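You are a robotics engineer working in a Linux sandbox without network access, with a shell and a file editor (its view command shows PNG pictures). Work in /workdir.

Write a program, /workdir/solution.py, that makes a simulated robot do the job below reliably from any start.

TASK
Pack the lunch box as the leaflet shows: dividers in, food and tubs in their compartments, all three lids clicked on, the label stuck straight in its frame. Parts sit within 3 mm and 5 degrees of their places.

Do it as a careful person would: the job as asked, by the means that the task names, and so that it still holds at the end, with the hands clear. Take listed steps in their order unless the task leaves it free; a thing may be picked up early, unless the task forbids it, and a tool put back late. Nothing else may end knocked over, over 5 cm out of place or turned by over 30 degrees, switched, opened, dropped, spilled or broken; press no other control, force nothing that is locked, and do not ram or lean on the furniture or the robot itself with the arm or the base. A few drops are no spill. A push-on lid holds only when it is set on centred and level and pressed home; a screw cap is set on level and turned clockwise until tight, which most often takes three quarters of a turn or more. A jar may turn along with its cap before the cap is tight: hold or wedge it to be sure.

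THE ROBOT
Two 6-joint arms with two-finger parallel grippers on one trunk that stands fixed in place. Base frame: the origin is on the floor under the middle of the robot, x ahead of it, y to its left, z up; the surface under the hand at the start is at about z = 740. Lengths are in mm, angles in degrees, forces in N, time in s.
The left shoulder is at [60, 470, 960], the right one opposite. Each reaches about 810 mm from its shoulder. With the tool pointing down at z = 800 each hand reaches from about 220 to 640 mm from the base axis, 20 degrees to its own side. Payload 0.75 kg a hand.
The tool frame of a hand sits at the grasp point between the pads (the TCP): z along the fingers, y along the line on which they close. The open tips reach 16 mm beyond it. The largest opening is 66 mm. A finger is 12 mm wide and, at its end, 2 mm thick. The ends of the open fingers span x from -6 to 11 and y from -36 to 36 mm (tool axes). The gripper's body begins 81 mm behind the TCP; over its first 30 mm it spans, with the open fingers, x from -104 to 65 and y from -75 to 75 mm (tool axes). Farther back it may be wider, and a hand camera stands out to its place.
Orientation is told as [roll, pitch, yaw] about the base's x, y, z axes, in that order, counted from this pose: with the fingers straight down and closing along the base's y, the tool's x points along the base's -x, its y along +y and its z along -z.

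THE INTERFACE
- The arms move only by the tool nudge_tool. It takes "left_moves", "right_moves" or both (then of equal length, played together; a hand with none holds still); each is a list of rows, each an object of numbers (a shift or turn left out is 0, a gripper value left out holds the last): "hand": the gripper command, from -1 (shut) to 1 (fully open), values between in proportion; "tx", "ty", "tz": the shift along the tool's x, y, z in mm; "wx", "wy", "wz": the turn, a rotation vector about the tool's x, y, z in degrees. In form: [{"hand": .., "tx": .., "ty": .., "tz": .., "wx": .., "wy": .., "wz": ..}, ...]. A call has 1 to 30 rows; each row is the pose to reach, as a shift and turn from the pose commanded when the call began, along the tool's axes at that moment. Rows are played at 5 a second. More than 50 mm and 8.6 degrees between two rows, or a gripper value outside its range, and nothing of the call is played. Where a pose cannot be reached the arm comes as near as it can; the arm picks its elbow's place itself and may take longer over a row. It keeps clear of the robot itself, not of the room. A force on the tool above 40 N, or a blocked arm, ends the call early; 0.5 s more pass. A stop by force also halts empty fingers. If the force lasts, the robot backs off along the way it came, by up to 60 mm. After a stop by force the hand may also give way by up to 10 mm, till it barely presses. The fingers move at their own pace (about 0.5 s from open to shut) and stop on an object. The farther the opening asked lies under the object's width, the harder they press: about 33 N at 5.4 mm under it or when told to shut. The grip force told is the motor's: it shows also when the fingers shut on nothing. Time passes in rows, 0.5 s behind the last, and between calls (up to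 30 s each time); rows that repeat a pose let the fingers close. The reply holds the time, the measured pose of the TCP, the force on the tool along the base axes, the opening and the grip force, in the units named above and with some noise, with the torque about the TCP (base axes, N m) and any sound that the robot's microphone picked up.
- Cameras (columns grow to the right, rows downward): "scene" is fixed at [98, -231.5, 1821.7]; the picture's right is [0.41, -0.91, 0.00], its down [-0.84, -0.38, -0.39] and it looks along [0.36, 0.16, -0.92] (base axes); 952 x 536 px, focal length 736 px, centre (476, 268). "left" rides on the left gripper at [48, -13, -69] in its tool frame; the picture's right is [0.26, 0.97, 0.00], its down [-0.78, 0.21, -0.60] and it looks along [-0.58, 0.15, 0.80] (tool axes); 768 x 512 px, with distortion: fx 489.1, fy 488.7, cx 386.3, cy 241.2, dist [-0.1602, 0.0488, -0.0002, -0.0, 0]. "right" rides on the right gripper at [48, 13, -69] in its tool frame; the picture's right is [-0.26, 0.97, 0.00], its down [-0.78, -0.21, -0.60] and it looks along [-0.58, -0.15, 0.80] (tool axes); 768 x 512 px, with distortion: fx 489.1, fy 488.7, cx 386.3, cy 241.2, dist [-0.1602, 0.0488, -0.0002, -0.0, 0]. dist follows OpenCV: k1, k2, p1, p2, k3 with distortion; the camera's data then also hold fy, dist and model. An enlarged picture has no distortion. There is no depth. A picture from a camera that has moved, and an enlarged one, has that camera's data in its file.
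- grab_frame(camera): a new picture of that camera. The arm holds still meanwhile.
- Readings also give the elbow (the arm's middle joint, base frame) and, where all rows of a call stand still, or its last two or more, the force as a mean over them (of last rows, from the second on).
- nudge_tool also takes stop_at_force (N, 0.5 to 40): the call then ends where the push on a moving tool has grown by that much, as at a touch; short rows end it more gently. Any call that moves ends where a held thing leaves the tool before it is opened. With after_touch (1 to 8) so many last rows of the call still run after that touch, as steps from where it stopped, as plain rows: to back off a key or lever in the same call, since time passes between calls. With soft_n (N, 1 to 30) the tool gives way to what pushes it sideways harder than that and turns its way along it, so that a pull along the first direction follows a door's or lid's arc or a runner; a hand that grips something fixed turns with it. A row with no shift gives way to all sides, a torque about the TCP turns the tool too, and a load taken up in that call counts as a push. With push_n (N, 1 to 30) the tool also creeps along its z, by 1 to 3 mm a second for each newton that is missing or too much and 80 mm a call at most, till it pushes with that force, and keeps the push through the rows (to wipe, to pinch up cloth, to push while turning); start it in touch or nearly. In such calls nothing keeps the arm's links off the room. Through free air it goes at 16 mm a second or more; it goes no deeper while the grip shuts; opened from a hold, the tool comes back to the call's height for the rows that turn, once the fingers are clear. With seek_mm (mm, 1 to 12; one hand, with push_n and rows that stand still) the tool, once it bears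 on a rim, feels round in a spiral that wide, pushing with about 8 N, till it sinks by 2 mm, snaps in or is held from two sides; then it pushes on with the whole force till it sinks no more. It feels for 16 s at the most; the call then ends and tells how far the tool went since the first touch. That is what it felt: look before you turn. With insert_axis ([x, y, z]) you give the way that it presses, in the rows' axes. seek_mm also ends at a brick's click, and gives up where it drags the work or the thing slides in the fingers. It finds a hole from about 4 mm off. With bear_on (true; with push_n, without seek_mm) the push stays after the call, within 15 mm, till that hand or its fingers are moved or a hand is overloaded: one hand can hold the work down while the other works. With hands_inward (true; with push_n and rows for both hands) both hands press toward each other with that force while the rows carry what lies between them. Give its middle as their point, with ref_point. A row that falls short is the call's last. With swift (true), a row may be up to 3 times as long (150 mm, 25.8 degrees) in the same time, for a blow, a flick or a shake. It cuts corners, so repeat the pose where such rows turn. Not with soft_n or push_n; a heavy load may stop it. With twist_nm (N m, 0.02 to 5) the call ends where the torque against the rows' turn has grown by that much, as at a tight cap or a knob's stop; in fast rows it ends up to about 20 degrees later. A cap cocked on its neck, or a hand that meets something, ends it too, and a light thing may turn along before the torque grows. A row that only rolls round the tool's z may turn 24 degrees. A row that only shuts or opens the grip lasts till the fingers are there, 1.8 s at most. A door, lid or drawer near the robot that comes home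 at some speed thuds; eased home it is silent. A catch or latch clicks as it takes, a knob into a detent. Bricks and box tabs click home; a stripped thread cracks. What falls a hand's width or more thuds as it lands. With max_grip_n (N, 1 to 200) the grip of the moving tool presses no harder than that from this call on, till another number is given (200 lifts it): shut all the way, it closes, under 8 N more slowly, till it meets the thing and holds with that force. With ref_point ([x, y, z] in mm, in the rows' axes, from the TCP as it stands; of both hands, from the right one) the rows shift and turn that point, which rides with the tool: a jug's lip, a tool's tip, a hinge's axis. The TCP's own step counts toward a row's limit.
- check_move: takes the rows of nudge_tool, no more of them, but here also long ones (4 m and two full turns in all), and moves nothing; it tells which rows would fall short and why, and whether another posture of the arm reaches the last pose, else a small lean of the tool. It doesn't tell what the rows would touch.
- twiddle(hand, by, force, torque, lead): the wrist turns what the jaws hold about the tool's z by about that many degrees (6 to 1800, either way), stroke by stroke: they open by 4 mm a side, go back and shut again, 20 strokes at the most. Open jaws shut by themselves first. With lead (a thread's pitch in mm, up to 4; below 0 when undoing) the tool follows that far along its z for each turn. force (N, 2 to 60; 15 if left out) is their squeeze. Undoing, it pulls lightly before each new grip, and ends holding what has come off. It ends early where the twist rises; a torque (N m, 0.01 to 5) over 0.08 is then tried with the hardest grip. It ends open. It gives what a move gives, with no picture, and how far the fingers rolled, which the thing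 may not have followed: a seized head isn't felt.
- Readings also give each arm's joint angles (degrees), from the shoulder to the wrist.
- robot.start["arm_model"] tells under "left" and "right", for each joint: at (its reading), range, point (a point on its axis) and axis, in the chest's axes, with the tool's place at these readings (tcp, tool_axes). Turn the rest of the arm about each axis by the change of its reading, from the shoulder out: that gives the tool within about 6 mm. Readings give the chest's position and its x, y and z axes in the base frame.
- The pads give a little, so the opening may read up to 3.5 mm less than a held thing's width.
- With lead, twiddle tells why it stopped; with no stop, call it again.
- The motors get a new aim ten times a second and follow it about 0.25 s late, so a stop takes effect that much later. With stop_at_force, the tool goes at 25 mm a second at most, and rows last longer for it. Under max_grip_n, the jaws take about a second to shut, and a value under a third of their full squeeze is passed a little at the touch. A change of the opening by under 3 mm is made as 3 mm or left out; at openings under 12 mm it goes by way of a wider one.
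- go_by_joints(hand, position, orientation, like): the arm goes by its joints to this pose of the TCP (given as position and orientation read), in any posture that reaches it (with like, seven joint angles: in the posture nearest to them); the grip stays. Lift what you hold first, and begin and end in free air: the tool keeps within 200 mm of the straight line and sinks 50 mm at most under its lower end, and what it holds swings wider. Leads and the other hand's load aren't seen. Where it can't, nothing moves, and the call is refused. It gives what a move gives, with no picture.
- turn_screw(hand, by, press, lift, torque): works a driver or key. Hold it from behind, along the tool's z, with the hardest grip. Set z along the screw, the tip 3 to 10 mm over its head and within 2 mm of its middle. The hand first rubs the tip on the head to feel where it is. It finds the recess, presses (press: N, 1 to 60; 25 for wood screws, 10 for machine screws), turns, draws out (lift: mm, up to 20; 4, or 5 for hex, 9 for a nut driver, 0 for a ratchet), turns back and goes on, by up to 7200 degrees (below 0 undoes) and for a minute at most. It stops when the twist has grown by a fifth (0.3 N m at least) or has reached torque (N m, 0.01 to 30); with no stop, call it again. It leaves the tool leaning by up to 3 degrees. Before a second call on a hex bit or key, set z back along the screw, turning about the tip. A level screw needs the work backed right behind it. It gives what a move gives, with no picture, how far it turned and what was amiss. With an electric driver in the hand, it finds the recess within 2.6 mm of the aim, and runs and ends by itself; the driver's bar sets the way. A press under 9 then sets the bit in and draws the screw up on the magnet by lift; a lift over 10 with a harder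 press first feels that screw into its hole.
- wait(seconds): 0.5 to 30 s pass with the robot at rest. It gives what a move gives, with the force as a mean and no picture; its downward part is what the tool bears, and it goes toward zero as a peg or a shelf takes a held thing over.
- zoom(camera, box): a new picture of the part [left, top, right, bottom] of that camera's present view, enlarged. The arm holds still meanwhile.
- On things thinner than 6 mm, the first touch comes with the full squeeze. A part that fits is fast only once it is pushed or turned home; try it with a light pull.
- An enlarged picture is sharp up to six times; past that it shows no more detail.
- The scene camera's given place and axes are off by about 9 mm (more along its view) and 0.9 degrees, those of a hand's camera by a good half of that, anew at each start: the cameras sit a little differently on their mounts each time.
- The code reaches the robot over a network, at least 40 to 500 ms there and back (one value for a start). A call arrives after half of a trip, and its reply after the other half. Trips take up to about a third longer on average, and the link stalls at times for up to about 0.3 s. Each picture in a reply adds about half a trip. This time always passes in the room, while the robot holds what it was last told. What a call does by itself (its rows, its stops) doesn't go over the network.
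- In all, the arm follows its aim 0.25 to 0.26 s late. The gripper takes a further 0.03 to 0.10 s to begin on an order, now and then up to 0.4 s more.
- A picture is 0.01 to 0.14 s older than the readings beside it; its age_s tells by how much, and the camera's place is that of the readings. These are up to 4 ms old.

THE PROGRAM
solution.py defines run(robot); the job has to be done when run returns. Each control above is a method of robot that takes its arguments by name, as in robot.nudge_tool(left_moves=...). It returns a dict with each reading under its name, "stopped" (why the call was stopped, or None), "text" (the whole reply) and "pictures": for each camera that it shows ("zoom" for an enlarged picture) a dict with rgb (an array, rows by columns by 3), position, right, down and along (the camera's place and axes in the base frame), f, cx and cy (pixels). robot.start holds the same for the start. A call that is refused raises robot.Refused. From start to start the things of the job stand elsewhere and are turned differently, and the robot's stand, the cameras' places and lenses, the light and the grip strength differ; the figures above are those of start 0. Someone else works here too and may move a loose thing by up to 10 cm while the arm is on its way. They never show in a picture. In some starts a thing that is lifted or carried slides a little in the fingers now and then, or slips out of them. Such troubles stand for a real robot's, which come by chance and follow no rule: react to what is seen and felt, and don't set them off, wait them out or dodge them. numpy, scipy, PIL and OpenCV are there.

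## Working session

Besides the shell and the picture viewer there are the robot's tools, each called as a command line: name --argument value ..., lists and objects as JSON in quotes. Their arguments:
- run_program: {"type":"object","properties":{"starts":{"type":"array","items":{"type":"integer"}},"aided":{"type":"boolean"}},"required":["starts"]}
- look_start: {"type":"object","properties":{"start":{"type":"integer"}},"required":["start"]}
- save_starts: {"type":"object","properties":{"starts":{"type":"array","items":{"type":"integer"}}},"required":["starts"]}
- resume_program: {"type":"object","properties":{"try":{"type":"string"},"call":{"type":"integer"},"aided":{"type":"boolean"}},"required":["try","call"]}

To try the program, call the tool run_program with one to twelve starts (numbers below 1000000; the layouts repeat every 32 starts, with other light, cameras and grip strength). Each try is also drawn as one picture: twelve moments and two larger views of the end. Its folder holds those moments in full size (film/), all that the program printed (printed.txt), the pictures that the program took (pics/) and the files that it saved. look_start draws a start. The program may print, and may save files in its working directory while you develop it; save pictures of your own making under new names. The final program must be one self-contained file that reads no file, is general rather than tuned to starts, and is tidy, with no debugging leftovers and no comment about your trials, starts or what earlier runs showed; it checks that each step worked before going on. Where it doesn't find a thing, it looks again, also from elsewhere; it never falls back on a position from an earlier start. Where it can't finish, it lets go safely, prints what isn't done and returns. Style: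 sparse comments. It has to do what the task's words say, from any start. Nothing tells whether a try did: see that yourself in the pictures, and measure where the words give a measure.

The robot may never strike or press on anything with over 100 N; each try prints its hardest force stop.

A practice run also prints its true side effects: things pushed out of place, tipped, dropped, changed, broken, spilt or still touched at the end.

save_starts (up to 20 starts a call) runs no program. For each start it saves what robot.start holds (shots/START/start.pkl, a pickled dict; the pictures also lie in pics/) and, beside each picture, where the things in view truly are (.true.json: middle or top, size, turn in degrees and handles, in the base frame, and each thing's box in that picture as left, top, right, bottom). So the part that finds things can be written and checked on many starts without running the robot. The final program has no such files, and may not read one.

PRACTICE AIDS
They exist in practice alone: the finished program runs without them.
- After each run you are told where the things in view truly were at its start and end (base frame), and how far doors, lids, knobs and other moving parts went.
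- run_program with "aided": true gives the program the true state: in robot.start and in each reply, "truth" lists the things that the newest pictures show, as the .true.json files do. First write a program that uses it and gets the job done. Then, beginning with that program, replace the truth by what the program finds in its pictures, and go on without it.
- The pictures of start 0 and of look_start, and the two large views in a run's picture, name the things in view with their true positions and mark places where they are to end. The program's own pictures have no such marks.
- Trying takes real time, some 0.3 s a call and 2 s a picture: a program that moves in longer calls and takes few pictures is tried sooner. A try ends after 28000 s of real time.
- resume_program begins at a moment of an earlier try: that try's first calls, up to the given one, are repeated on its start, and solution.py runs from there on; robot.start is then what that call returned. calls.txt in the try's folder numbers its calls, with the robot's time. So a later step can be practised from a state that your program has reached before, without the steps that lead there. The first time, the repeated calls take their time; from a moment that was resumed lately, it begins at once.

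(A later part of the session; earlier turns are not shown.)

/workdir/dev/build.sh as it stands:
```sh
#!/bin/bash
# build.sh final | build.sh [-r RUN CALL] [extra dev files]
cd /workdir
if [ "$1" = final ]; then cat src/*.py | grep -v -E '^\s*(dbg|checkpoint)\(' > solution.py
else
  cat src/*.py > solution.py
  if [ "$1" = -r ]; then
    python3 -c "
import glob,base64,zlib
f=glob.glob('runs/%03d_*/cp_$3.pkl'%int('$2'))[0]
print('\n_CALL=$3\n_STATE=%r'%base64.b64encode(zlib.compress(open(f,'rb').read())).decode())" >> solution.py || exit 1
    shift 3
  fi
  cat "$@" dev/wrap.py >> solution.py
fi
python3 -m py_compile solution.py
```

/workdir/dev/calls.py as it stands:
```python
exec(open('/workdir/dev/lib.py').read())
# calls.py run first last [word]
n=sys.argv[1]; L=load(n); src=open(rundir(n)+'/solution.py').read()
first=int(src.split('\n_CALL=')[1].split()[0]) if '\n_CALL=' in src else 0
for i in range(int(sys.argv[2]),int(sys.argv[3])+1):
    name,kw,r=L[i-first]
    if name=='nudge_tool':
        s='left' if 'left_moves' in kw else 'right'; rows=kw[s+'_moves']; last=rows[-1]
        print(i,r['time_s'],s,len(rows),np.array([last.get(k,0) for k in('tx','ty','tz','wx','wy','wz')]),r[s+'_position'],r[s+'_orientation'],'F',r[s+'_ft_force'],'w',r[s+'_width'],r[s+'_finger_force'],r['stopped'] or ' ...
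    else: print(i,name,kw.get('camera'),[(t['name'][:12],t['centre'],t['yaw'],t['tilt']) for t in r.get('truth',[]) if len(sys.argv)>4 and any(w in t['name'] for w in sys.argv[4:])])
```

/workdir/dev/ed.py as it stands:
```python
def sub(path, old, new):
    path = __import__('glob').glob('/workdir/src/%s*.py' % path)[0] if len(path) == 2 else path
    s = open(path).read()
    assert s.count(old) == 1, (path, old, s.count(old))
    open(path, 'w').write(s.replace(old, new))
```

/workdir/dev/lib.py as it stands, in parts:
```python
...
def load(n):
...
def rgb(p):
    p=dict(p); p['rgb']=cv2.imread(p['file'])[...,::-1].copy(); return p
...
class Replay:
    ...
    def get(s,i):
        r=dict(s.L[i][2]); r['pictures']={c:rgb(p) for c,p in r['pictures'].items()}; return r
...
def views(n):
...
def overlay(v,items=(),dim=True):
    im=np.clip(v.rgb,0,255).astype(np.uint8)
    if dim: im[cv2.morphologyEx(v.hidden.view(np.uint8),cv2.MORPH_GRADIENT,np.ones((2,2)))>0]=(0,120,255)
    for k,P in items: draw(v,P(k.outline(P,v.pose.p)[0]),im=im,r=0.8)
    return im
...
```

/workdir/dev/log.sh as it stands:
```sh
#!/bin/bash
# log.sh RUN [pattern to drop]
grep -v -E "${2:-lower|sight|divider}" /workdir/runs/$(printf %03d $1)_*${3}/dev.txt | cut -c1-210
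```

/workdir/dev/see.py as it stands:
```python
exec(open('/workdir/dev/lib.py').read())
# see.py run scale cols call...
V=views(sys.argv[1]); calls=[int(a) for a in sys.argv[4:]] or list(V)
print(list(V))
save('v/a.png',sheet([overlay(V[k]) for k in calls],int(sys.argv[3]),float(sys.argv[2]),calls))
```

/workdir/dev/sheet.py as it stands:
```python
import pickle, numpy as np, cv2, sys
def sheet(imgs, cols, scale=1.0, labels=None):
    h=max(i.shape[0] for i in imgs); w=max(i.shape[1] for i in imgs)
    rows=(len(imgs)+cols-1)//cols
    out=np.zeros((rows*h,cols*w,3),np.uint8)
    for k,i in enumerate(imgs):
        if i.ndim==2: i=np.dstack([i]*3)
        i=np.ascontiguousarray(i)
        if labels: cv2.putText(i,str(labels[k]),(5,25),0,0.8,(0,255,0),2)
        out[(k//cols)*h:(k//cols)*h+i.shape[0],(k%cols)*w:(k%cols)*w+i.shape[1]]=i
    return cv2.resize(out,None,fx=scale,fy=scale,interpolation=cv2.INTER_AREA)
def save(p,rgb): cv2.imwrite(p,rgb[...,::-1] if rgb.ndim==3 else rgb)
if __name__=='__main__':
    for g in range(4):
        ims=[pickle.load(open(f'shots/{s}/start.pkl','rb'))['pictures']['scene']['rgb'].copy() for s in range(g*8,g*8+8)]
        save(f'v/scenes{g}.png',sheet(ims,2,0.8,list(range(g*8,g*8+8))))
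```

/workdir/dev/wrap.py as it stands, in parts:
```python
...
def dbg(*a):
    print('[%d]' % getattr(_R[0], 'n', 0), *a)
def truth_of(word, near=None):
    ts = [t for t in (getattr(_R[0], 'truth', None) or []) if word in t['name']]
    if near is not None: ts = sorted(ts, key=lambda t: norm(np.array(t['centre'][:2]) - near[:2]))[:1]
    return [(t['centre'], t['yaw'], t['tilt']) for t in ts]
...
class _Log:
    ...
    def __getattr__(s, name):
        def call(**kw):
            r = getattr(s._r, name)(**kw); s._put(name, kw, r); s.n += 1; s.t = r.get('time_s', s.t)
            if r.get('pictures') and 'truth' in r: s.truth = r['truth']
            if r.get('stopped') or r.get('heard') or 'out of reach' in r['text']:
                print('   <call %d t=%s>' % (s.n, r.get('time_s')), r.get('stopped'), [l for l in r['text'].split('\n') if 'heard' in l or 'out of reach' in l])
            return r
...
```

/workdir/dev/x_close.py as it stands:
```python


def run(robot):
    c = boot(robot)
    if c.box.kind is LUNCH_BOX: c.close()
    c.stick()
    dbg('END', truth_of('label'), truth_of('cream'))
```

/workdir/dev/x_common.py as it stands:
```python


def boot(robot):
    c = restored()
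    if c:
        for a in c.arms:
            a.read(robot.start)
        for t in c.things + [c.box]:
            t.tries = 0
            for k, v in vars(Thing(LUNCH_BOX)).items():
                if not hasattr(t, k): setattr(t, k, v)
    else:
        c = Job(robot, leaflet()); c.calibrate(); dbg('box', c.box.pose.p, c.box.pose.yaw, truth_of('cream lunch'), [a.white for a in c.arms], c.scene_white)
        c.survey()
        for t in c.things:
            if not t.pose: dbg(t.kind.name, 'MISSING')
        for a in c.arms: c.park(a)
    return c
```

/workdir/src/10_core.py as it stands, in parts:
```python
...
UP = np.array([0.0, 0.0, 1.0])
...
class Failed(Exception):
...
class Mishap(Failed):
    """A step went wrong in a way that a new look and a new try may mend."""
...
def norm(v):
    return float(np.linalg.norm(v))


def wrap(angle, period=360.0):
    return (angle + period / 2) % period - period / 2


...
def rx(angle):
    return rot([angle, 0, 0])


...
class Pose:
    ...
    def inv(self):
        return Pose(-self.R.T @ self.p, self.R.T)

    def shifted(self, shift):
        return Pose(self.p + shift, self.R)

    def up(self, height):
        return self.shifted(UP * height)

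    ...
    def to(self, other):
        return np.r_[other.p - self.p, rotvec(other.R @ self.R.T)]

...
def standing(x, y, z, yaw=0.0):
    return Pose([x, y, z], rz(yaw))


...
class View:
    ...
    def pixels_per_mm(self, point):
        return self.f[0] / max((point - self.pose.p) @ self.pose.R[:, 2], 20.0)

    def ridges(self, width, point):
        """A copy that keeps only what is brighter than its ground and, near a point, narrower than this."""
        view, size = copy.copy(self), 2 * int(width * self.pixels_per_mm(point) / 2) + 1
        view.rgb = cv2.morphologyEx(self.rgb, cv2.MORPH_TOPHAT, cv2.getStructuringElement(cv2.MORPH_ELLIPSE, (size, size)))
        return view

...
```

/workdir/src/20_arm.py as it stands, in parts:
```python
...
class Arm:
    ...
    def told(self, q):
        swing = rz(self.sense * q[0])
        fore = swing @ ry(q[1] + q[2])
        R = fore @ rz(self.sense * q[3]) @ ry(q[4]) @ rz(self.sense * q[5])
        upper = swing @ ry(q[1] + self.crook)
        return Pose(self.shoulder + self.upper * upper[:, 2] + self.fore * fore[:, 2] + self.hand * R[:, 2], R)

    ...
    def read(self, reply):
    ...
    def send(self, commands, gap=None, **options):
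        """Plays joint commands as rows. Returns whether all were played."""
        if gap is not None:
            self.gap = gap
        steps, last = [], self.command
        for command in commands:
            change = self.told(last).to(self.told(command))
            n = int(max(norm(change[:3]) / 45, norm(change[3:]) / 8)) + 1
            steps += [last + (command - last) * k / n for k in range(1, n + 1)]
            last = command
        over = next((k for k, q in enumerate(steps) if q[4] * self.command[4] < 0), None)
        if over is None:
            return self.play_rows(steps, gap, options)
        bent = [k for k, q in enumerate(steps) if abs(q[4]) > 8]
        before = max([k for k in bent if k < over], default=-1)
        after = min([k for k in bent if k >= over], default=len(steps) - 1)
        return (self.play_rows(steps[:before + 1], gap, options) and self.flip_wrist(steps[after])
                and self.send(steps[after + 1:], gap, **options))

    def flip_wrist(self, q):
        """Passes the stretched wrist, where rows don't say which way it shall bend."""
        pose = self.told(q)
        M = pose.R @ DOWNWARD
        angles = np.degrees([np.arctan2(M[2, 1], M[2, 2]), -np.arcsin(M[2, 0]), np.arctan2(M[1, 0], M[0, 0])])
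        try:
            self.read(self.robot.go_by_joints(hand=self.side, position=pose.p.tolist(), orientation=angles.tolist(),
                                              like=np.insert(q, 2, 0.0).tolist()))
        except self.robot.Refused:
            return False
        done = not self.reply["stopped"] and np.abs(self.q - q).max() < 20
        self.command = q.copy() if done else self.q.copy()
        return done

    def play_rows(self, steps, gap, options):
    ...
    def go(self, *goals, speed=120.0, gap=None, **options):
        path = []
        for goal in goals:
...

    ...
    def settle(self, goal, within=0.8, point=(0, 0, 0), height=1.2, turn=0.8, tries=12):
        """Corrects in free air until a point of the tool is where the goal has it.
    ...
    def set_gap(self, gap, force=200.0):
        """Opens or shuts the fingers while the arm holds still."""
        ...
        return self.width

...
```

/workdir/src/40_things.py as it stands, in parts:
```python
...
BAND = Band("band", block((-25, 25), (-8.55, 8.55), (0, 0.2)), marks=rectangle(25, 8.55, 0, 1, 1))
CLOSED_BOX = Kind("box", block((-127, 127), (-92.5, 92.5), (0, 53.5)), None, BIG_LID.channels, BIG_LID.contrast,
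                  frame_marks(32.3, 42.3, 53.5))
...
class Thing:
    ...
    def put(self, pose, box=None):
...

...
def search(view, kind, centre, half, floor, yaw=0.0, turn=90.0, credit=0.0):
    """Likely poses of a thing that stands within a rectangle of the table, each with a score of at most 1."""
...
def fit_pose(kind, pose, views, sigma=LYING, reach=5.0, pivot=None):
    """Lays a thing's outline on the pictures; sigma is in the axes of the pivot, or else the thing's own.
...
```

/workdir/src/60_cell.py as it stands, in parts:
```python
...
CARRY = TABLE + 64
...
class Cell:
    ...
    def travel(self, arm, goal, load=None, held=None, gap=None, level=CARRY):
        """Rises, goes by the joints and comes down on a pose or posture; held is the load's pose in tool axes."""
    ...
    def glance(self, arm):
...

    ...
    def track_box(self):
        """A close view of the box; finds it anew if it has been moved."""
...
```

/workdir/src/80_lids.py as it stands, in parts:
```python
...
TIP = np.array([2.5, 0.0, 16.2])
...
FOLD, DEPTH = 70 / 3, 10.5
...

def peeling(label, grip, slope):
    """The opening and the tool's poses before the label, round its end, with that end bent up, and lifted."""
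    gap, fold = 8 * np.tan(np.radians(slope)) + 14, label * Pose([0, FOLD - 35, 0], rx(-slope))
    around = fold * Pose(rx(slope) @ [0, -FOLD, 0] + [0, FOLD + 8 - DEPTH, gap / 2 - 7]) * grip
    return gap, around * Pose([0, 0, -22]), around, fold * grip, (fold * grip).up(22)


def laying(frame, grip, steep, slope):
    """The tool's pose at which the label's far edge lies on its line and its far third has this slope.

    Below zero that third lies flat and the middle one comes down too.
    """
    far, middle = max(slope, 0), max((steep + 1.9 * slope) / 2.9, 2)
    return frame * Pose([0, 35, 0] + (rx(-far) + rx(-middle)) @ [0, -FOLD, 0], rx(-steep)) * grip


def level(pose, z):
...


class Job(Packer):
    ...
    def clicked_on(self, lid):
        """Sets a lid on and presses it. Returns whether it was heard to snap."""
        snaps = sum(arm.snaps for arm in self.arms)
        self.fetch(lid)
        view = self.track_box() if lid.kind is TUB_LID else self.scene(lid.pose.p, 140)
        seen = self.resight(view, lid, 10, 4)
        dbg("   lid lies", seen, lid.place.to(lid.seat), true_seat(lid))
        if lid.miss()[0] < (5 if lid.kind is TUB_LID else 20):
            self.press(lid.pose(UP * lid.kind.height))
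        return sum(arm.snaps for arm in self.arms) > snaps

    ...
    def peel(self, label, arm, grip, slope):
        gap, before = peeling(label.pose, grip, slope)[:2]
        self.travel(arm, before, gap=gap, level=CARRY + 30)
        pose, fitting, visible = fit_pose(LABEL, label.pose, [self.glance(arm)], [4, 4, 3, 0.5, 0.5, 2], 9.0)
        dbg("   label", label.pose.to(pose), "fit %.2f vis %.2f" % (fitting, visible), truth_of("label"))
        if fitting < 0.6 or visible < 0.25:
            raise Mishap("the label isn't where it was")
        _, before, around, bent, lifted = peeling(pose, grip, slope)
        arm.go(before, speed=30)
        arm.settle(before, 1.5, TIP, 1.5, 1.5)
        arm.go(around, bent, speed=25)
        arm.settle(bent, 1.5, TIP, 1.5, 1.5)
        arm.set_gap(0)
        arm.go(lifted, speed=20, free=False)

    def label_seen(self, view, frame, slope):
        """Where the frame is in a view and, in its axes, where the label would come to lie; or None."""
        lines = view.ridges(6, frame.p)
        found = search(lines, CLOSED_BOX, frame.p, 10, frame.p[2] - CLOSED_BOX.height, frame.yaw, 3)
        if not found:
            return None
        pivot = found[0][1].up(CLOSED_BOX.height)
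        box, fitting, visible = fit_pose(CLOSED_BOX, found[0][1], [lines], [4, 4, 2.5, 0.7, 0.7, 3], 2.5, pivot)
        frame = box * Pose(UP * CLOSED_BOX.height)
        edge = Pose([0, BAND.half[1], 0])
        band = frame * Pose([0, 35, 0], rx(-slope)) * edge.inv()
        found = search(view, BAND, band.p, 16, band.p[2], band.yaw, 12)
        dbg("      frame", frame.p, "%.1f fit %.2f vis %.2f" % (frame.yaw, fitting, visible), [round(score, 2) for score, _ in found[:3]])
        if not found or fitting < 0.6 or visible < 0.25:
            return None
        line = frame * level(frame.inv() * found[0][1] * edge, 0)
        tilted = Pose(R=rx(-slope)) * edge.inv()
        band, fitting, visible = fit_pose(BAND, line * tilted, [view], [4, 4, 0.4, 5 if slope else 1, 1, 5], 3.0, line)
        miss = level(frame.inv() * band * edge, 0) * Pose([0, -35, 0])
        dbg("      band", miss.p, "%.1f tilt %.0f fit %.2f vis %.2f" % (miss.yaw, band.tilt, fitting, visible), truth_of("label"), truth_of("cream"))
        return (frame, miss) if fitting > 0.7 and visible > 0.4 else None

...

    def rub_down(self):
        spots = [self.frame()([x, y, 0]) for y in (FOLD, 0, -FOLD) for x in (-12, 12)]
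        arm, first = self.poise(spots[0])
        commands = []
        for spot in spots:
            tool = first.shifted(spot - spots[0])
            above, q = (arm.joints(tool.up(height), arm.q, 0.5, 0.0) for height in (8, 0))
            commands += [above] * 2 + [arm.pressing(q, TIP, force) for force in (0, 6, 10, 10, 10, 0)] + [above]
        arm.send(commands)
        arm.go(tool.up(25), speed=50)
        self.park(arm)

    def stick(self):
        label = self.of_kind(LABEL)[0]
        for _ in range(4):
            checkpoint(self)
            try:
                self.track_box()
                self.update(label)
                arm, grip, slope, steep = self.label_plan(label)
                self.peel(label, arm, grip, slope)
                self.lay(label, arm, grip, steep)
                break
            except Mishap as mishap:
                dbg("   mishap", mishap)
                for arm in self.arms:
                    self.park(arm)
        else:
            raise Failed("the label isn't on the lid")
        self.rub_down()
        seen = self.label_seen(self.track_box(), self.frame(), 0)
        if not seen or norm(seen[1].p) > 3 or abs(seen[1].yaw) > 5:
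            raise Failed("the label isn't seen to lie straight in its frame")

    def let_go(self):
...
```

```bash
cd /workdir; for s in 2 31; do dev/log.sh 33 "lower|sight|File|\^|self\.|hook" start$s | tail -n +4 | cut -c1-190; done; python3 dev/see.py 033_start2 0.5 4
```

```text
[58] box [ 351.04 -177.91  740.  ] -85.88547081718698 [([348.0, -179.0, 765.0], -86.0, 0)] [array([1.1 , 0.98, 0.92]), array([1.06, 0.98, 0.96])] [1.08 0.99 0.94]
== checkpoint 65 t 184.8
[66] big lid right boxed cost 3.1 lean 0 [ 351.04 -177.91  781.5 ] [-19.92  16.48 133.85   1.41  31.41 -22.74] [ 34.43  19.44 115.31   1.41  46.99  33.33]
[68]    spot [-2.01  0.85  0.  ]
[74]    grip [ 0.81 -0.56 -0.3  -0.1  -0.15 -0.01] width 13.1 force 33.4
[77]    in hand [-2.   -2.12 -1.28  0.3   0.9   0.15] fit 0.85 vis 0.49 [ 351.28 -185.01  799.15] -86.1 1.9 [([348.0, -179.0, 765.0], -86.0, 0)]
[88]    lid lies True [ 1.84 -0.98 -0.    0.   -0.    0.41] 
[94]       press 0 [-0.98  0.67  1.39 -0.39 -0.06  0.82] [1.1 0.4 3.9]
[95]       press 5 [-0.68  0.76  1.28 -0.31  0.01  0.61] [-2.2 -1.5 12.2]
[96]       press 10 [-0.48  0.85  1.2  -0.1  -0.07  0.51] [ 0.3  0.9 15.6]
[97]       press 15 [-0.18  0.65  0.99 -0.17  0.    0.51] [-0.3 -0.5 20.6]
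   <call 98 t=245.7> None ['heard: snap']
[98]       press 20 [-0.29  0.46  0.3  -0.1  -0.07  0.42] [ 1.2  0.2 20.4]
== checkpoint 101 t 253.6
[103] label plan (np.float64(0.783814730647045), 0) (35, 55)
[107]    label [-1.78  1.55  0.35  0.35 -0.12  0.05] fit 0.99 vis 0.81 [([482.0, -386.0, 815.0], -101.0, 0)]
[115]    mishap the right hand was stopped on its way
== checkpoint 118 t 288.8
[122] label plan (np.float64(inf), 0) (15, 55)
Traceback (most recent call last):
<run_path>.Failed: the label can't be brought to its frame
real 248 s, cpu 43 s, sim 288.8
[59] box [319.45 -40.97 740.  ] -91.07946991904167 [([313.0, -39.0, 765.0], -91.0, 0)] [array([1.02, 1.  , 0.97]), array([1.06, 1.  , 0.94])] [1.07 1.   0.93]
== checkpoint 66 t 172.0
[67] big lid right boxed cost 3.4 lean 0 [319.45 -40.97 781.5 ] [ 15.03  10.59 145.29  -2.67  24.16  21.29] [55.03 29.17 97.88 -2.67 52.99 58.43]
[69]    spot [-6.71  0.54  0.  ]
[73]    grip [-0.29 -0.19  0.21 -0.09 -0.05  0.11] width 13.3 force 29.5
[76]    in hand [-1.93 -2.41 -0.41  0.92  0.02  0.11] fit 0.98 vis 0.44 [322.11 -45.83 798.17] -91.3 1.7 [([313.0, -39.0, 765.0], -91.0, 0)]
[93]    lid lies True [ 2.55  0.29 -0.   -0.    0.   -0.08] 
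[98]       press 0 [ 0.2   0.61  2.13  0.1  -0.37  0.07] [ 2.6  2.5 11.8]
[99]       press 5 [ 0.11  0.7   2.03  0.18 -0.43  0.07] [ 2.   1.4 15.3]
[100]       press 10 [ 0.01  0.62  2.05  0.16 -0.29  0.07] [ 0.5  0.2 15.7]
   <call 101 t=228.7> None ['heard: snap']
[101]       press 15 [-0.19  0.31  1.05  0.15 -0.29  0.06] [ 2.5  5.2 23. ]
== checkpoint 104 t 237.3
[106] label plan (np.float64(6.0519945226964715), 4) (45, 65)
[110]    label [-6.82 -0.08 -0.59 -0.38 -0.23 -0.02] fit 0.99 vis 0.90 [([447.0, -345.0, 815.0], -73.0, 0)]
[128]       frame [316.04 -40.3  794.64] -91.5 fit 0.42 vis 0.63 [np.float64(0.69), np.float64(0.48)]
[129]       frame [316.94 -42.05 793.32] -91.6 fit 0.92 vis 0.23 []
[129]    mishap the label isn't seen over its frame
== checkpoint 130 t 281.0
Traceback (most recent call last):
<run_path>.Failed: the label isn't to be found
real 292 s, cpu 48 s, sim 291.0
[3, 4, 58, 59, 60, 61, 62, 63, 66, 68, 76, 77, 88, 102, 103, 107, 119, 120, 121, 122]
```

```bash
cd /workdir && python3 - <<'E'
exec(open('/workdir/dev/lib.py').read())
for run,rng in (('033_start2',range(103,119)),('033_start31',range(106,130))):
    L=load(run)
    for i in rng:
        n,kw,r=L[i]
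        if 'right_position' in r and n not in('grab_frame','zoom'): print(i,n[:6],len(kw.get('right_moves',[])),r['time_s'],r['right_position'],r['right_joint angles'],r['right_width'],r['right_ft_force'],kw.get('like') and np.round(kw['like'],1), r['text'].split('\n')[0][:150] if n[0]=='g' else '')
E
python3 dev/see.py 033_start31 0.8 3 110 128 129
```

```text
104 nudge_ 16 259.5 [456.5, -351.4, 915.9] [13.4, -0.8, 0.0, 131.5, 39.9, 10.6, -72.9] 20.0 [0.9, -0.3, 2.6] None 
105 go_by_ 0 261.1 [451.0, -348.6, 870.1] [21.5, 6.1, 0.0, 137.3, 48.8, -11.8, -90.9] 20.0 [0.7, -1.3, 1.7] [ 22.1   5.9   0.  137.3  50.1 -12.4 -92.3] time_s: 261.1
106 nudge_ 9 263.9 [424.0, -377.9, 822.1] [30.9, 17.4, 0.0, 143.3, 58.4, -39.5, -108.9] 20.0 [-2.8, -1.8, 2.6] None 
108 nudge_ 4 266.4 [426.4, -373.8, 826.0] [31.2, 17.0, 0.0, 143.2, 57.3, -39.8, -107.2] 20.0 [0.1, -0.9, -4.3] None 
109 nudge_ 1 267.6 [427.1, -373.3, 827.0] [31.2, 16.9, 0.0, 143.1, 57.3, -39.8, -107.2] 20.0 [-0.2, 0.7, -3.8] None 
110 nudge_ 1 268.8 [428.4, -372.5, 830.4] [31.2, 16.4, 0.0, 143.1, 57.4, -39.7, -107.2] 20.0 [0.3, 1.0, -4.8] None 
111 nudge_ 13 272.4 [449.8, -377.1, 824.5] [28.1, 19.0, 0.0, 139.1, 56.2, -37.8, -109.9] 20.0 [-0.4, 0.2, -5.1] None 
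112 nudge_ 1 273.5 [450.7, -377.2, 825.8] [27.7, 18.8, 0.0, 139.4, 54.4, -37.8, -108.2] 20.0 [2.8, 3.4, -3.0] None 
113 nudge_ 1 274.8 [450.9, -378.1, 826.4] [27.6, 18.8, 0.0, 139.5, 54.3, -38.0, -108.2] 0.0 [1.9, 0.6, -0.5] None 
114 nudge_ 10 277.8 [450.5, -376.3, 845.6] [27.9, 14.5, 0.0, 139.3, 60.0, -35.2, -115.1] 0.0 [0.0, -1.0, -4.7] None 
115 nudge_ 9 280.6 [423.3, -247.3, 892.7] [35.5, 4.9, 0.0, 135.5, 42.6, -12.6, -95.7] 0.0 [-0.1, 1.9, -2.3] None 
116 nudge_ 2 282.5 [423.3, -249.3, 893.1] [34.5, 4.5, 0.0, 135.2, 42.0, -10.5, -93.9] 0.0 [-0.3, 1.3, -4.4] None 
117 go_by_ 0 284.0 [428.9, -277.9, 914.5] [25.1, -0.4, 0.0, 131.4, 32.8, 9.0, -74.9] 0.0 [-0.6, 0.8, -2.0] [ 24.7  -1.7   0.  130.5  33.3   9.1 -75.2] time_s: 284.0
118 nudge_ 19 288.8 [278.5, -528.9, 1063.3] [-15.0, -24.5, 0.0, 113.5, -0.1, 92.1, -0.2] 0.0 [1.1, -0.3, -2.8] None 
107 nudge_ 21 243.3 [441.1, -489.4, 903.9] [0.3, -4.3, 0.0, 137.6, -40.3, 9.6, -30.7] 22.0 [0.9, 0.9, 0.9] None 
108 go_by_ 0 244.6 [428.5, -417.3, 867.5] [4.3, 1.0, 0.0, 143.3, -50.0, -9.2, -37.6] 22.0 [0.0, 0.7, 1.2] [  4.4   0.9   0.  143.2 -52.3  -9.7 -35.6] time_s: 244.6
109 nudge_ 7 246.8 [395.2, -356.4, 831.9] [7.3, 8.3, 0.0, 147.4, -53.3, -25.8, -47.5] 22.0 [1.9, 0.3, 2.7] None 
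111 nudge_ 3 248.6 [390.4, -357.6, 833.4] [7.4, 7.6, 0.0, 148.9, -50.3, -26.6, -50.5] 22.0 [4.3, -0.1, -4.2] None 
112 nudge_ 1 249.5 [390.8, -356.2, 837.0] [7.6, 6.9, 0.0, 148.9, -50.6, -26.4, -50.4] 22.0 [0.1, -0.4, -4.3] None 
113 nudge_ 1 250.5 [392.0, -355.5, 837.4] [7.6, 7.0, 0.0, 148.6, -51.0, -26.6, -50.1] 22.0 [-4.6, 0.1, 2.8] None 
114 nudge_ 14 254.0 [409.1, -346.6, 831.4] [9.4, 10.3, 0.0, 144.9, -49.1, -25.2, -49.6] 22.3 [-2.5, -1.8, -4.7] None 
115 nudge_ 1 255.0 [409.5, -346.3, 831.9] [9.6, 10.2, 0.0, 144.8, -48.9, -25.1, -50.2] 22.6 [-3.4, -3.2, -2.8] None 
116 nudge_ 1 255.9 [409.9, -346.1, 832.1] [9.7, 10.2, 0.0, 144.7, -48.9, -24.8, -50.3] 22.6 [-4.1, -3.7, -3.9] None 
117 nudge_ 1 257.0 [414.6, -343.6, 838.5] [10.0, 9.7, 0.0, 144.4, -47.6, -25.3, -51.5] 0.0 [-4.3, -1.3, 0.8] None 
118 nudge_ 9 259.6 [411.2, -345.2, 855.4] [9.8, 5.2, 0.0, 144.2, -58.3, -21.8, -39.6] 0.0 [0.1, 0.8, -4.1] None 
119 nudge_ 6 261.5 [432.8, -320.5, 893.1] [16.5, 1.0, 0.0, 137.9, -72.4, -11.4, -17.4] 0.0 [-3.9, -1.9, 1.0] None 
120 go_by_ 0 262.9 [450.7, -214.3, 898.6] [36.9, 9.9, 0.0, 121.9, -53.8, 10.6, -13.4] 0.0 [-5.2, -3.9, 1.1] [ 37.1   9.6   0.  120.8 -54.1  10.9 -12.6] time_s: 262.9
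121 nudge_ 13 266.2 [312.6, -41.6, 863.9] [67.1, 24.3, 0.0, 100.0, -31.4, 39.1, -1.9] 0.0 [1.2, 1.9, 3.0] None 
122 nudge_ 12 269.3 [292.9, -38.7, 834.9] [69.5, 26.6, 0.0, 102.9, -35.8, 35.3, 5.8] 0.0 [2.5, 1.7, 2.9] None 
123 nudge_ 1 270.3 [292.1, -38.6, 834.9] [69.8, 26.6, 0.0, 103.0, -36.7, 35.5, 6.6] 0.0 [1.6, -0.4, -2.9] None 
124 nudge_ 1 271.3 [290.1, -34.8, 839.2] [70.1, 26.1, 0.0, 103.1, -37.0, 34.8, 6.9] 0.0 [3.0, 7.3, -2.1] None 
125 nudge_ 1 272.2 [289.2, -34.4, 839.9] [70.1, 25.9, 0.0, 103.2, -36.3, 34.6, 6.7] 0.0 [1.0, 5.3, -3.2] None 
126 nudge_ 1 273.2 [289.9, -34.4, 840.8] [69.9, 25.7, 0.0, 103.3, -36.2, 34.3, 6.6] 0.0 [0.4, 6.7, -3.2] None 
127 nudge_ 1 274.1 [291.3, -36.1, 839.1] [69.9, 26.0, 0.0, 103.3, -37.0, 34.5, 7.2] 0.0 [-0.9, -4.0, 2.4] None 
[3, 4, 59, 60, 61, 62, 63, 64, 67, 69, 75, 76, 93, 105, 106, 110, 128, 129, 131, 132, 133, 134, 137, 138]
```

View /workdir/v/a.png

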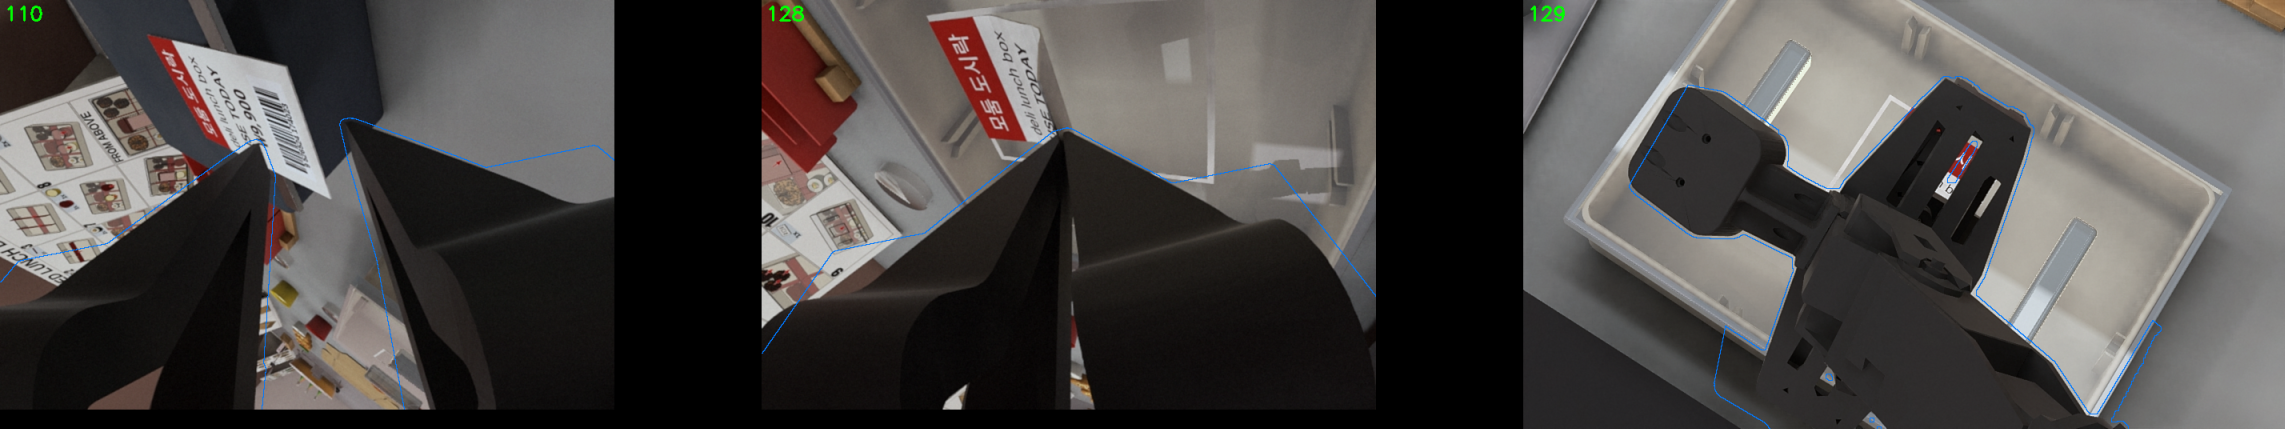

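```bash
cd /workdir && tail -n 14 runs/033_start2/calls.txt | cut -c1-250; python3 - <<'E'
exec(open('/workdir/dev/lib.py').read())
V=views('033_start31'); v=V[128]; print([(t['name'],t['centre'],t['yaw'],t['tilt'],t['foot_top_z']) for t in v.truth if 'label' in t['name'] or 'cream' in t['name']])
P=standing(316.04,-40.3,740.6,-91.5)
g=cv2.GaussianBlur(v.rgb[...,1]*.3+v.rgb[...,2]*.7,(0,0),1.0); s=2*int(6*v.pixels_per_mm(P.p+54*UP)/2)+1; print(s)
o=cv2.morphologyEx(g,cv2.MORPH_OPEN,cv2.getStructuringElement(cv2.MORPH_ELLIPSE,(s,s)))
r=np.clip(np.log(g/o)*1500,0,255).astype(np.uint8)
a=overlay(v,[(CLOSED_BOX,P)])
save('v/a.png',sheet([cv2.resize(x[:280,180:640],None,fx=2,fy=2) for x in (a,r)],2))
E
```

```text
109 267.6 s nudge_tool
110 268.8 s nudge_tool
111 272.4 s nudge_tool
112 273.5 s nudge_tool
113 274.8 s nudge_tool
114 277.8 s nudge_tool
115 280.6 s nudge_tool
116 282.5 s nudge_tool
117 284.0 s go_by_joints
118 288.8 s nudge_tool
119 289.2 s zoom
120 290.0 s zoom
121 290.7 s zoom
122 292.6 s zoom
[('cream lunch box', [311.0, -40.0, 765.0], -91.0, 0, [740.0, 790.0]), ('lunch box label', [326.0, -45.0, 809.0], -92.0, 25, [793.0, 825.0])]
25
```

View /workdir/v/a.png

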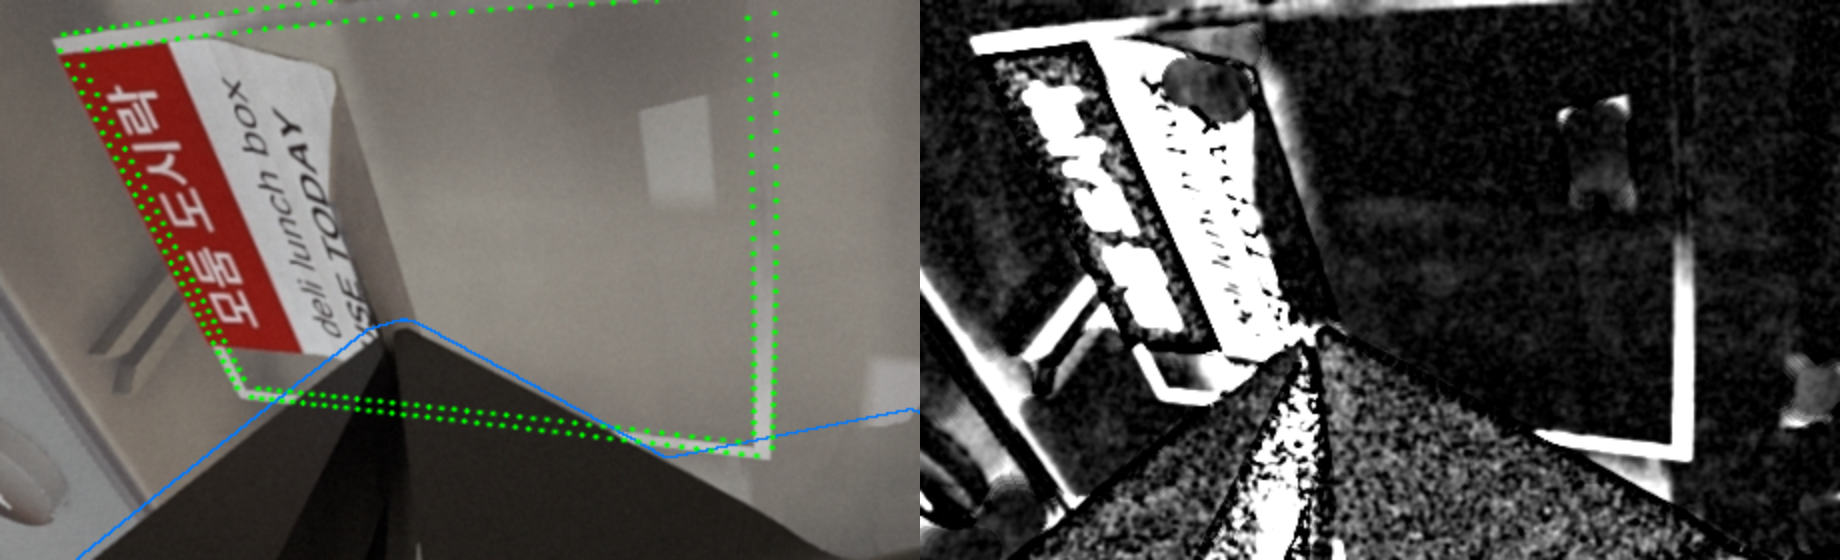

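```bash
cd /workdir && python3 - <<'E'
exec(open('dev/ed.py').read())
sub('dev/wrap.py','''            r = getattr(s._r, name)(**kw); s._put''','''            try: r = getattr(s._r, name)(**kw)
            except s.Refused as e: print('   <refused>', name, e, kw if name[0] == 'g' else ''); raise
            s._put''')
sub('10','''        view.rgb = cv2.morphologyEx(self.rgb, cv2.MORPH_TOPHAT, cv2.getStructuringElement(cv2.MORPH_ELLIPSE, (size, size)))
''','''        smooth = cv2.GaussianBlur(self.rgb, (0, 0), 0.8) + 10
        ground = cv2.morphologyEx(smooth, cv2.MORPH_OPEN, cv2.getStructuringElement(cv2.MORPH_ELLIPSE, (size, size)))
        view.rgb, view.brightness = np.log(smooth / ground), 0.3
''')
s=open('src/80_lids.py').read()
a=s.index('def peeling'); b=s.index('def laying')
s=s[:a]+'''def peeling(label, grip, slope):
    """The opening, and the tool's poses: before the label, round its end, bending that up, gripping it, and lifted."""
    tangent, fold = np.tan(np.radians(slope)), label * Pose([0, FOLD - 35, 0], rx(-slope))
    depth = 8.5 + 4.5 * tangent
    gap = depth * tangent + 10.5
    around = fold * Pose(rx(slope) @ [0, -FOLD, 0] + [0, FOLD + depth - DEPTH, gap / 2 - 4.5]) * grip
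    rise = 4.5 * np.hypot(1, tangent) + FOLD * np.sin(max(0, np.radians(slope) - np.arcsin(gap / 2 / FOLD)))
    return gap, around * Pose([0, 0, -22]), around, around.up(rise), fold * grip, (fold * grip).up(22)


'''+s[b:]
a=s.index('    def label_seen'); b=s.index('    def rub_down')
s=s[:a]+'''    def frame_seen(self, views, frame):
        """The frame's pose by its thin lines in these views, or None."""
        lines = [view.ridges(6, frame.p) for view in views]
        found = search(lines[-1], CLOSED_BOX, frame.p, 10, frame.p[2] - CLOSED_BOX.height, frame.yaw, 3)
        if not found:
            return None
        box, fitting, visible = fit_pose(CLOSED_BOX, found[0][1], lines, [4, 4, 2.5, 0.7, 0.7, 3], 2.5, found[0][1].up(CLOSED_BOX.height))
        dbg("      frame", frame.to(box * Pose(UP * CLOSED_BOX.height)), "fit %.2f vis %.2f" % (fitting, visible), [round(float(score), 2) for score, _ in found[:3]])
        return box * Pose(UP * CLOSED_BOX.height) if fitting > 0.35 and visible > 0.25 else None

    def label_miss(self, view, frame, slope):
        """Where the label would come to lie, in the frame's axes, by its red band."""
        edge = Pose([0, BAND.half[1], 0])
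        tilted = Pose(R=rx(-slope)) * edge.inv()
        band = frame * Pose([0, 35, 0]) * tilted
        for _, pose in search(view, BAND, band.p, 18, band.p[2], band.yaw, 12)[:2]:
            line = frame * level(frame.inv() * pose * edge, 0)
            band, fitting, visible = fit_pose(BAND, line * tilted, [view], [4, 4, 0.4, 5 if slope else 1, 1, 5], 4.0, line)
            miss = level(frame.inv() * band * edge, 0) * Pose([0, -35, 0])
            dbg("      band", miss.p, "%.1f tilt %.0f fit %.2f vis %.2f" % (miss.yaw, band.tilt, fitting, visible), truth_of("label"), truth_of("cream"))
            if fitting > 0.6 and visible > 0.4:
                return miss
        raise Mishap("the label isn't seen over its frame")

    def lay(self, label, arm, grip, steep):
        """Steers the label while only its far edge touches, lowers it, and lets go once it lies right."""
        frame = aim = self.frame()
        self.travel(arm, laying(aim, grip, steep, steep).up(10), label, (Pose([0, FOLD - 35, 0]) * grip).inv(), level=CARRY + 30)
        views, slope, landings = [], 32, 0
        for step in range(14):
            tool = laying(aim, grip, steep, slope)
            if slope > 0:
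                arm.go(*[laying(aim, grip, steep, steep)] * (step == 0), tool, speed=25)
                arm.settle(tool, 2.0 if step == 0 else 0.7, TIP, 1.0, 0.8)
            else:
                arm.go(*(laying(aim, grip, steep, part) for part in (6, 0, -12)), tool, speed=15, free=False)
                landings += 1
            views = views[-2:] + [self.glance(arm)]
            frame = self.frame_seen(views, frame) or frame
            miss = self.label_miss(views[-1], frame, max(slope, 0))
            off = max(norm(miss.p) / 3, abs(miss.yaw) / 5)
            if slope < 0 and (off < 0.45 + 0.15 * landings or step > 10):
                break
            if slope < 0:
                arm.go(*(laying(aim, grip, steep, part) for part in (-12, 0, 14)), speed=15, free=False)
                slope = 14
                continue
            # What the label is off along its length comes of how deep it is gripped.
            aim = level(arm.pose * tool.inv() * aim, frame.p[2]) * miss.inv()
            deeper = np.array([0, (frame.inv() * aim).p[1], 0])
            aim, grip = aim * Pose(-deeper), grip.shifted(deeper)
            slope = -90 if slope == 14 and (off < 0.35 or step > 10) else 14
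        arm.set_gap(8)
        away = tool.shifted(aim.R @ [0, -9, 0]) * Pose([0, 0, -12])
        arm.go(away, away.up(25), speed=20)
        label.put(self.frame(), self.box)

'''+s[b:]
open('src/80_lids.py','w').write(s)
sub('80','''        _, before, around, bent, lifted = peeling(pose, grip, slope)
        arm.go(before, speed=30)
        arm.settle(before, 1.5, TIP, 1.5, 1.5)
        arm.go(around, bent, speed=25)
        arm.settle(bent, 1.5, TIP, 1.5, 1.5)
        arm.set_gap(0)
''','''        _, before, around, bending, gripping, lifted = peeling(pose, grip, slope)
        arm.go(before, around * Pose([0, 0, -7]), speed=30)
        arm.settle(around * Pose([0, 0, -7]), 1.5, TIP, 1.5, 1.5)
        arm.go(around, bending, gripping, speed=25, free=False)
        dbg("   pinch", gripping.to(arm.pose), arm.width, self.glance(arm) and truth_of("label"))
        arm.set_gap(0)
        dbg("   pinched", gripping.to(arm.pose), arm.width, self.glance(arm) and truth_of("label"))
''')
sub('80','''        seen = self.label_seen(self.track_box(), self.frame(), 0)
        if not seen or norm(seen[1].p) > 3 or abs(seen[1].yaw) > 5:
            raise Failed("the label isn't seen to lie straight in its frame")
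''','''        view = self.track_box()
        miss = self.label_miss(view, self.frame_seen([view], self.frame()) or self.frame(), 0)
        if norm(miss.p) > 3 or abs(miss.yaw) > 5:
            raise Failed("the label doesn't lie straight in its frame")
''')
sub('20','''        return (self.play_rows(steps[:before + 1], gap, options) and self.flip_wrist(steps[after])
                and self.send(steps[after + 1:], gap, **options))
''','''        return (self.play_rows(steps[:before + 1], gap, options) and self.flip_wrist(steps[before + 1:after + 1])
                and self.send(steps[after + 1:], gap, **options))
''')
sub('20','''    def flip_wrist(self, q):''','''    def flip_wrist(self, steps):''')
sub('20','''        pose = self.told(q)
        M =''','''        q, pose = steps[-1], self.told(steps[-1])
        M =''')
sub('20','''        except self.robot.Refused:
            return False
''','''        except self.robot.Refused:
            self.play_rows(steps, None, {})
''')
E
dev/build.sh -r 33 101 dev/x_common.py dev/x_close.py; ls runs/033_start2/cp* runs/033_start31/cp*; grep -n "glob.glob" dev/build.sh
```

```text
runs/033_start2/cp_101.pkl
runs/033_start2/cp_118.pkl
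runs/033_start2/cp_65.pkl
runs/033_start31/cp_104.pkl
runs/033_start31/cp_130.pkl
runs/033_start31/cp_66.pkl
10:f=glob.glob('runs/%03d_*/cp_$3.pkl'%int('$2'))[0]
```

resume_program --try "runs/033_start2" --call 101 --aided true

```text
start 2: the program ran to its end; ended at 307 s after 29 calls; force stops 0; side effects: lb label is still touched; picture: runs/034_start2/film.png
truly, at the start (base frame, mm): cream lunch box middle [348.0, -179.0, 765.0], turned -86.0 degrees; long divider middle [564.0, -134.0, 766.0], turned -89.0 degrees; short divider middle [494.0, -136.0, 766.0], turned -89.0 degrees; short divider middle [529.0, -135.0, 766.0], turned -89.0 degrees; small croquette middle [323.0, 278.0, 759.0], turned -85.0 degrees; glazed rib middle [332.0, 178.0, 758.0], turned -85.0 degrees; rice roll slice middle [340.0, 83.0, 755.0], turned -85.0 degrees; rice roll slice middle [264.0, 77.0, 755.0], turned -85.0 degrees; chicken bite middle [245.0, 276.0, 758.0], turned -85.0 degrees; chicken bite middle [251.0, 209.0, 758.0], turned -85.0 degrees; chicken bite middle [256.0, 142.0, 758.0], turned -85.0 degrees; radish tub middle [486.0, 236.0, 755.0], turned 91.0 degrees; sauce tub middle [589.0, 236.0, 755.0], turned -17.0 degrees; lunch box label middle [482.0, -386.0, 815.0], turned -101.0 degrees; round tub lid middle [452.0, 28.0, 745.0], turned -165.0 degrees; round tub lid middle [547.0, 131.0, 745.0], turned 150.0 degrees
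truly, at the end (base frame, mm): cream lunch box middle [347.0, -181.0, 765.0], turned -86.0 degrees; long divider middle [564.0, -134.0, 766.0], turned -89.0 degrees; short divider middle [494.0, -136.0, 766.0], turned -89.0 degrees; short divider middle [529.0, -135.0, 766.0], turned -89.0 degrees; small croquette middle [323.0, 278.0, 759.0], turned -85.0 degrees; glazed rib middle [332.0, 178.0, 758.0], turned -85.0 degrees; rice roll slice middle [340.0, 83.0, 755.0], turned -85.0 degrees; rice roll slice middle [264.0, 77.0, 755.0], turned -85.0 degrees; chicken bite middle [245.0, 276.0, 758.0], turned -85.0 degrees; chicken bite middle [251.0, 209.0, 758.0], turned -85.0 degrees; chicken bite middle [256.0, 142.0, 758.0], turned -85.0 degrees; radish tub middle [486.0, 236.0, 755.0], turned 91.0 degrees; sauce tub middle [589.0, 236.0, 755.0], turned -17.0 degrees; lunch box label middle [276.0, -533.0, 1022.0], turned 168.0 degrees; round tub lid middle [452.0, 28.0, 745.0], turned -165.0 degrees; round tub lid middle [547.0, 131.0, 745.0], turned 150.0 degrees
solution.py:1746: RuntimeWarning: invalid value encountered in arcsin
  rise = 4.5 * np.hypot(1, tangent) + FOLD * np.sin(max(0, np.radians(slope) - np.arcsin(gap / 2 / FOLD)))
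on.py", line 1959, in stick
    arm, grip, slope, steep = self.label_plan(label)
                              ~~~~~~~~~~~~~~~^^^^^^^
  File "solution.py", line 1864, in label_plan
    raise Failed("the label can't be brought to its frame")
<run_path>.Failed: the label can't be brought to its frame
```

```bash
cd /workdir && dev/log.sh 34 "lower|File|\^|self\.|hook" | cut -c1-330;  python3 dev/calls.py 34 110 124
```

```text
== checkpoint 101 t 0
[102]       sight box [ 349.78 -179.52  740.  ] -85.7 score 1.00 fit 1.00 vis 1.00 like 1.00 [([347.0, -181.0, 765.0], -86.0, 0)]
[103]       sight label [ 487.19 -383.71  815.5 ] -100.8 score 0.72 fit 1.00 vis 1.00 like 0.80 [([482.0, -386.0, 815.0], -101.0, 0)]
[103] label plan (np.float64(0.5940640542727005), 0) (30, 55)
[107]    label [-2.07  1.43  0.1   0.28 -0.03  0.05] fit 0.97 vis 0.82 [([482.0, -386.0, 815.0], -101.0, 0)]
[112]    pinch [-1.31 -0.75 -2.65 -0.4   0.63  0.07] 17.0 [([482.0, -386.0, 816.0], -101.0, 0)]
[114]    pinched [ 0.54 -0.86 -0.22 -0.42  0.02  0.15] 0.0 [([484.0, -386.0, 821.0], -101.0, 0)]
   <refused> go_by_joints it found no way there; nothing moved {'hand': 'right', 'position': [343.9020266553516, -176.4658200746331, 900.0121462242959], 'orientation': [-28.497813084255267, -23.095839852066074,
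[124]       frame [ 0.9   0.86 -0.93  0.04 -0.96 -0.25] fit 0.91 vis 0.45 [0.48]
[124]    mishap the label isn't seen over its frame
== checkpoint 125 t 302.9
[126]       sight box [ 349.81 -179.49  740.  ] -85.7 score 1.00 fit 1.00 vis 1.00 like 1.00 [([347.0, -181.0, 765.0], -86.0, 0)]
[128]       sight label [ 394.09 -259.87  815.5 ] -175.9 score 0.31 fit 0.32 vis 1.00 like 0.81 [([347.0, -181.0, 765.0], -86.0, 0)]
[128]       sight label [ 413.26 -258.6   815.5 ] -175.6 score 0.29 fit 0.38 vis 1.00 like 0.65 [([347.0, -181.0, 765.0], -86.0, 0)]
[128]       sight label [ 404.45 -273.38  815.5 ] -85.2 score 0.28 fit 0.40 vis 1.00 like 0.70 [([347.0, -181.0, 765.0], -86.0, 0)]
[128]       sight label [ 385.38 -274.97  815.5 ] -85.6 score 0.26 fit 0.50 vis 1.00 like 0.77 [([347.0, -181.0, 765.0], -86.0, 0)]
[128]       sight label [ 575.13 -293.27  815.5 ] -178.6 score 0.26 fit 0.32 vis 1.00 like 0.78 [([564.0, -134.0, 766.0], -89.0, 0)]
[128]       sight label [ 574.81 -280.87  815.5 ] -178.6 score 0.26 fit 0.31 vis 1.00 like 0.84 [([564.0, -134.0, 766.0], -89.0, 0)]
[128]       sight label [ 586.84 -300.02  815.5 ] -178.4 score 0.26 fit 0.31 vis 1.00 like 0.70 [([564.0, -134.0, 766.0], -89.0, 0)]
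[128]       sight label [ 384.12 -260.42  815.5 ] -86.0 score 0.26 fit 0.21 vis 1.00 like 0.83 [([347.0, -181.0, 765.0], -86.0, 0)]
[129]       sight label [ 690.49 -346.67  815.5 ] 168.3 score 0.33 fit 0.45 vis 0.77 like 0.96 [([564.0, -134.0, 766.0], -89.0, 0)]
[129]       sight label [ 667.78 -352.26  815.5 ] -101.5 score 0.27 fit 0.39 vis 1.00 like 0.63 [([564.0, -134.0, 766.0], -89.0, 0)]
[129]       sight label [ 686.4  -298.98  815.5 ] 175.5 score 0.27 fit 0.35 vis 0.84 like 0.90 [([564.0, -134.0, 766.0], -89.0, 0)]
[129]       sight label [ 694.17 -309.5   815.5 ] -178.6 score 0.27 fit 0.67 vis 0.67 like 0.53 [([564.0, -134.0, 766.0], -89.0, 0)]
[129] label plan (np.float64(inf), 0) (15, 55)
Traceback (most recent call last):
<run_path>.Failed: the label can't be brought to its frame
real 71 s, cpu 5 s, sim 302.9
110 270.2 right 1 [ 1.2  -0.64 -1.74 -0.21  0.09  0.04] [441.9, -378.4, 817.3] [-57.8, -2.5, 75.9] F [0.2, -0.5, -5.2] w 17.0 0.0  
111 273.0 right 9 [ 1.13 -3.19  6.88 -0.62  0.1  -0.71] [447.4, -379.5, 820.5] [-57.4, -2.3, 76.4] F [-4.1, -1.0, 2.4] w 17.0 0.0  
112 grab_frame right []
113 275.1 right 1 [0. 0. 0. 0. 0. 0.] [449.3, -379.7, 822.9] [-58.0, -2.4, 76.5] F [-7.8, 0.7, 7.9] w 0.0 32.9  
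114 grab_frame right []
115 278.7 right 10 [ -1.8  -19.29 -16.3    0.04  -0.48   0.03] [447.1, -379.8, 842.5] [-57.1, -2.1, 76.3] F [2.8, -0.5, -4.6] w 0.0 33.3  
116 281.7 right 10 [-135.31   -8.97  -78.34  -14.91  -28.25    4.88] [418.4, -241.2, 889.6] [-45.8, -22.9, 95.4] F [-0.2, 0.8, -3.2] w 0.0 33.0  
117 284.1 right 5 [-60.06  66.45 -29.47 -20.37  -1.59  -3.47] [341.9, -180.2, 891.4] [-27.4, -22.1, 100.0] F [0.7, -0.4, -4.0] w 0.0 33.1  
118 287.9 right 14 [26.17 18.9  27.54  7.79 25.33 -2.9 ] [344.3, -189.4, 860.6] [-34.2, 0.3, 89.7] F [1.5, 0.4, 2.1] w 0.2 33.6  
119 291.1 right 11 [-0.08 18.05  9.9   0.51 -0.2   0.26] [337.3, -189.5, 843.1] [-34.9, 0.2, 89.2] F [1.4, 0.6, 3.5] w 0.2 33.2  
120 292.3 right 1 [-0.71 -2.3  -4.71  0.35 -0.26 -0.24] [334.7, -190.2, 841.7] [-34.8, 0.5, 89.3] F [3.1, 2.1, -2.0] w 0.2 32.4  
121 293.5 right 1 [-0.84 -5.95 -0.68  0.22 -0.61  1.14] [333.9, -188.1, 842.8] [-34.9, 0.0, 89.9] F [0.6, 3.9, -2.4] w 0.2 33.1  
122 294.8 right 1 [ 0.36 -3.12  0.22  0.37  0.02  0.18] [336.9, -188.4, 845.7] [-35.4, -0.4, 89.6] F [2.5, 3.3, -2.8] w 0.2 32.8  
123 296.0 right 1 [-0.77  6.28  3.14 -0.59  0.42 -0.92] [335.9, -189.4, 844.9] [-35.1, -0.4, 89.2] F [-1.1, -0.6, 0.3] w 0.2 33.1  
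124 grab_frame right []
```

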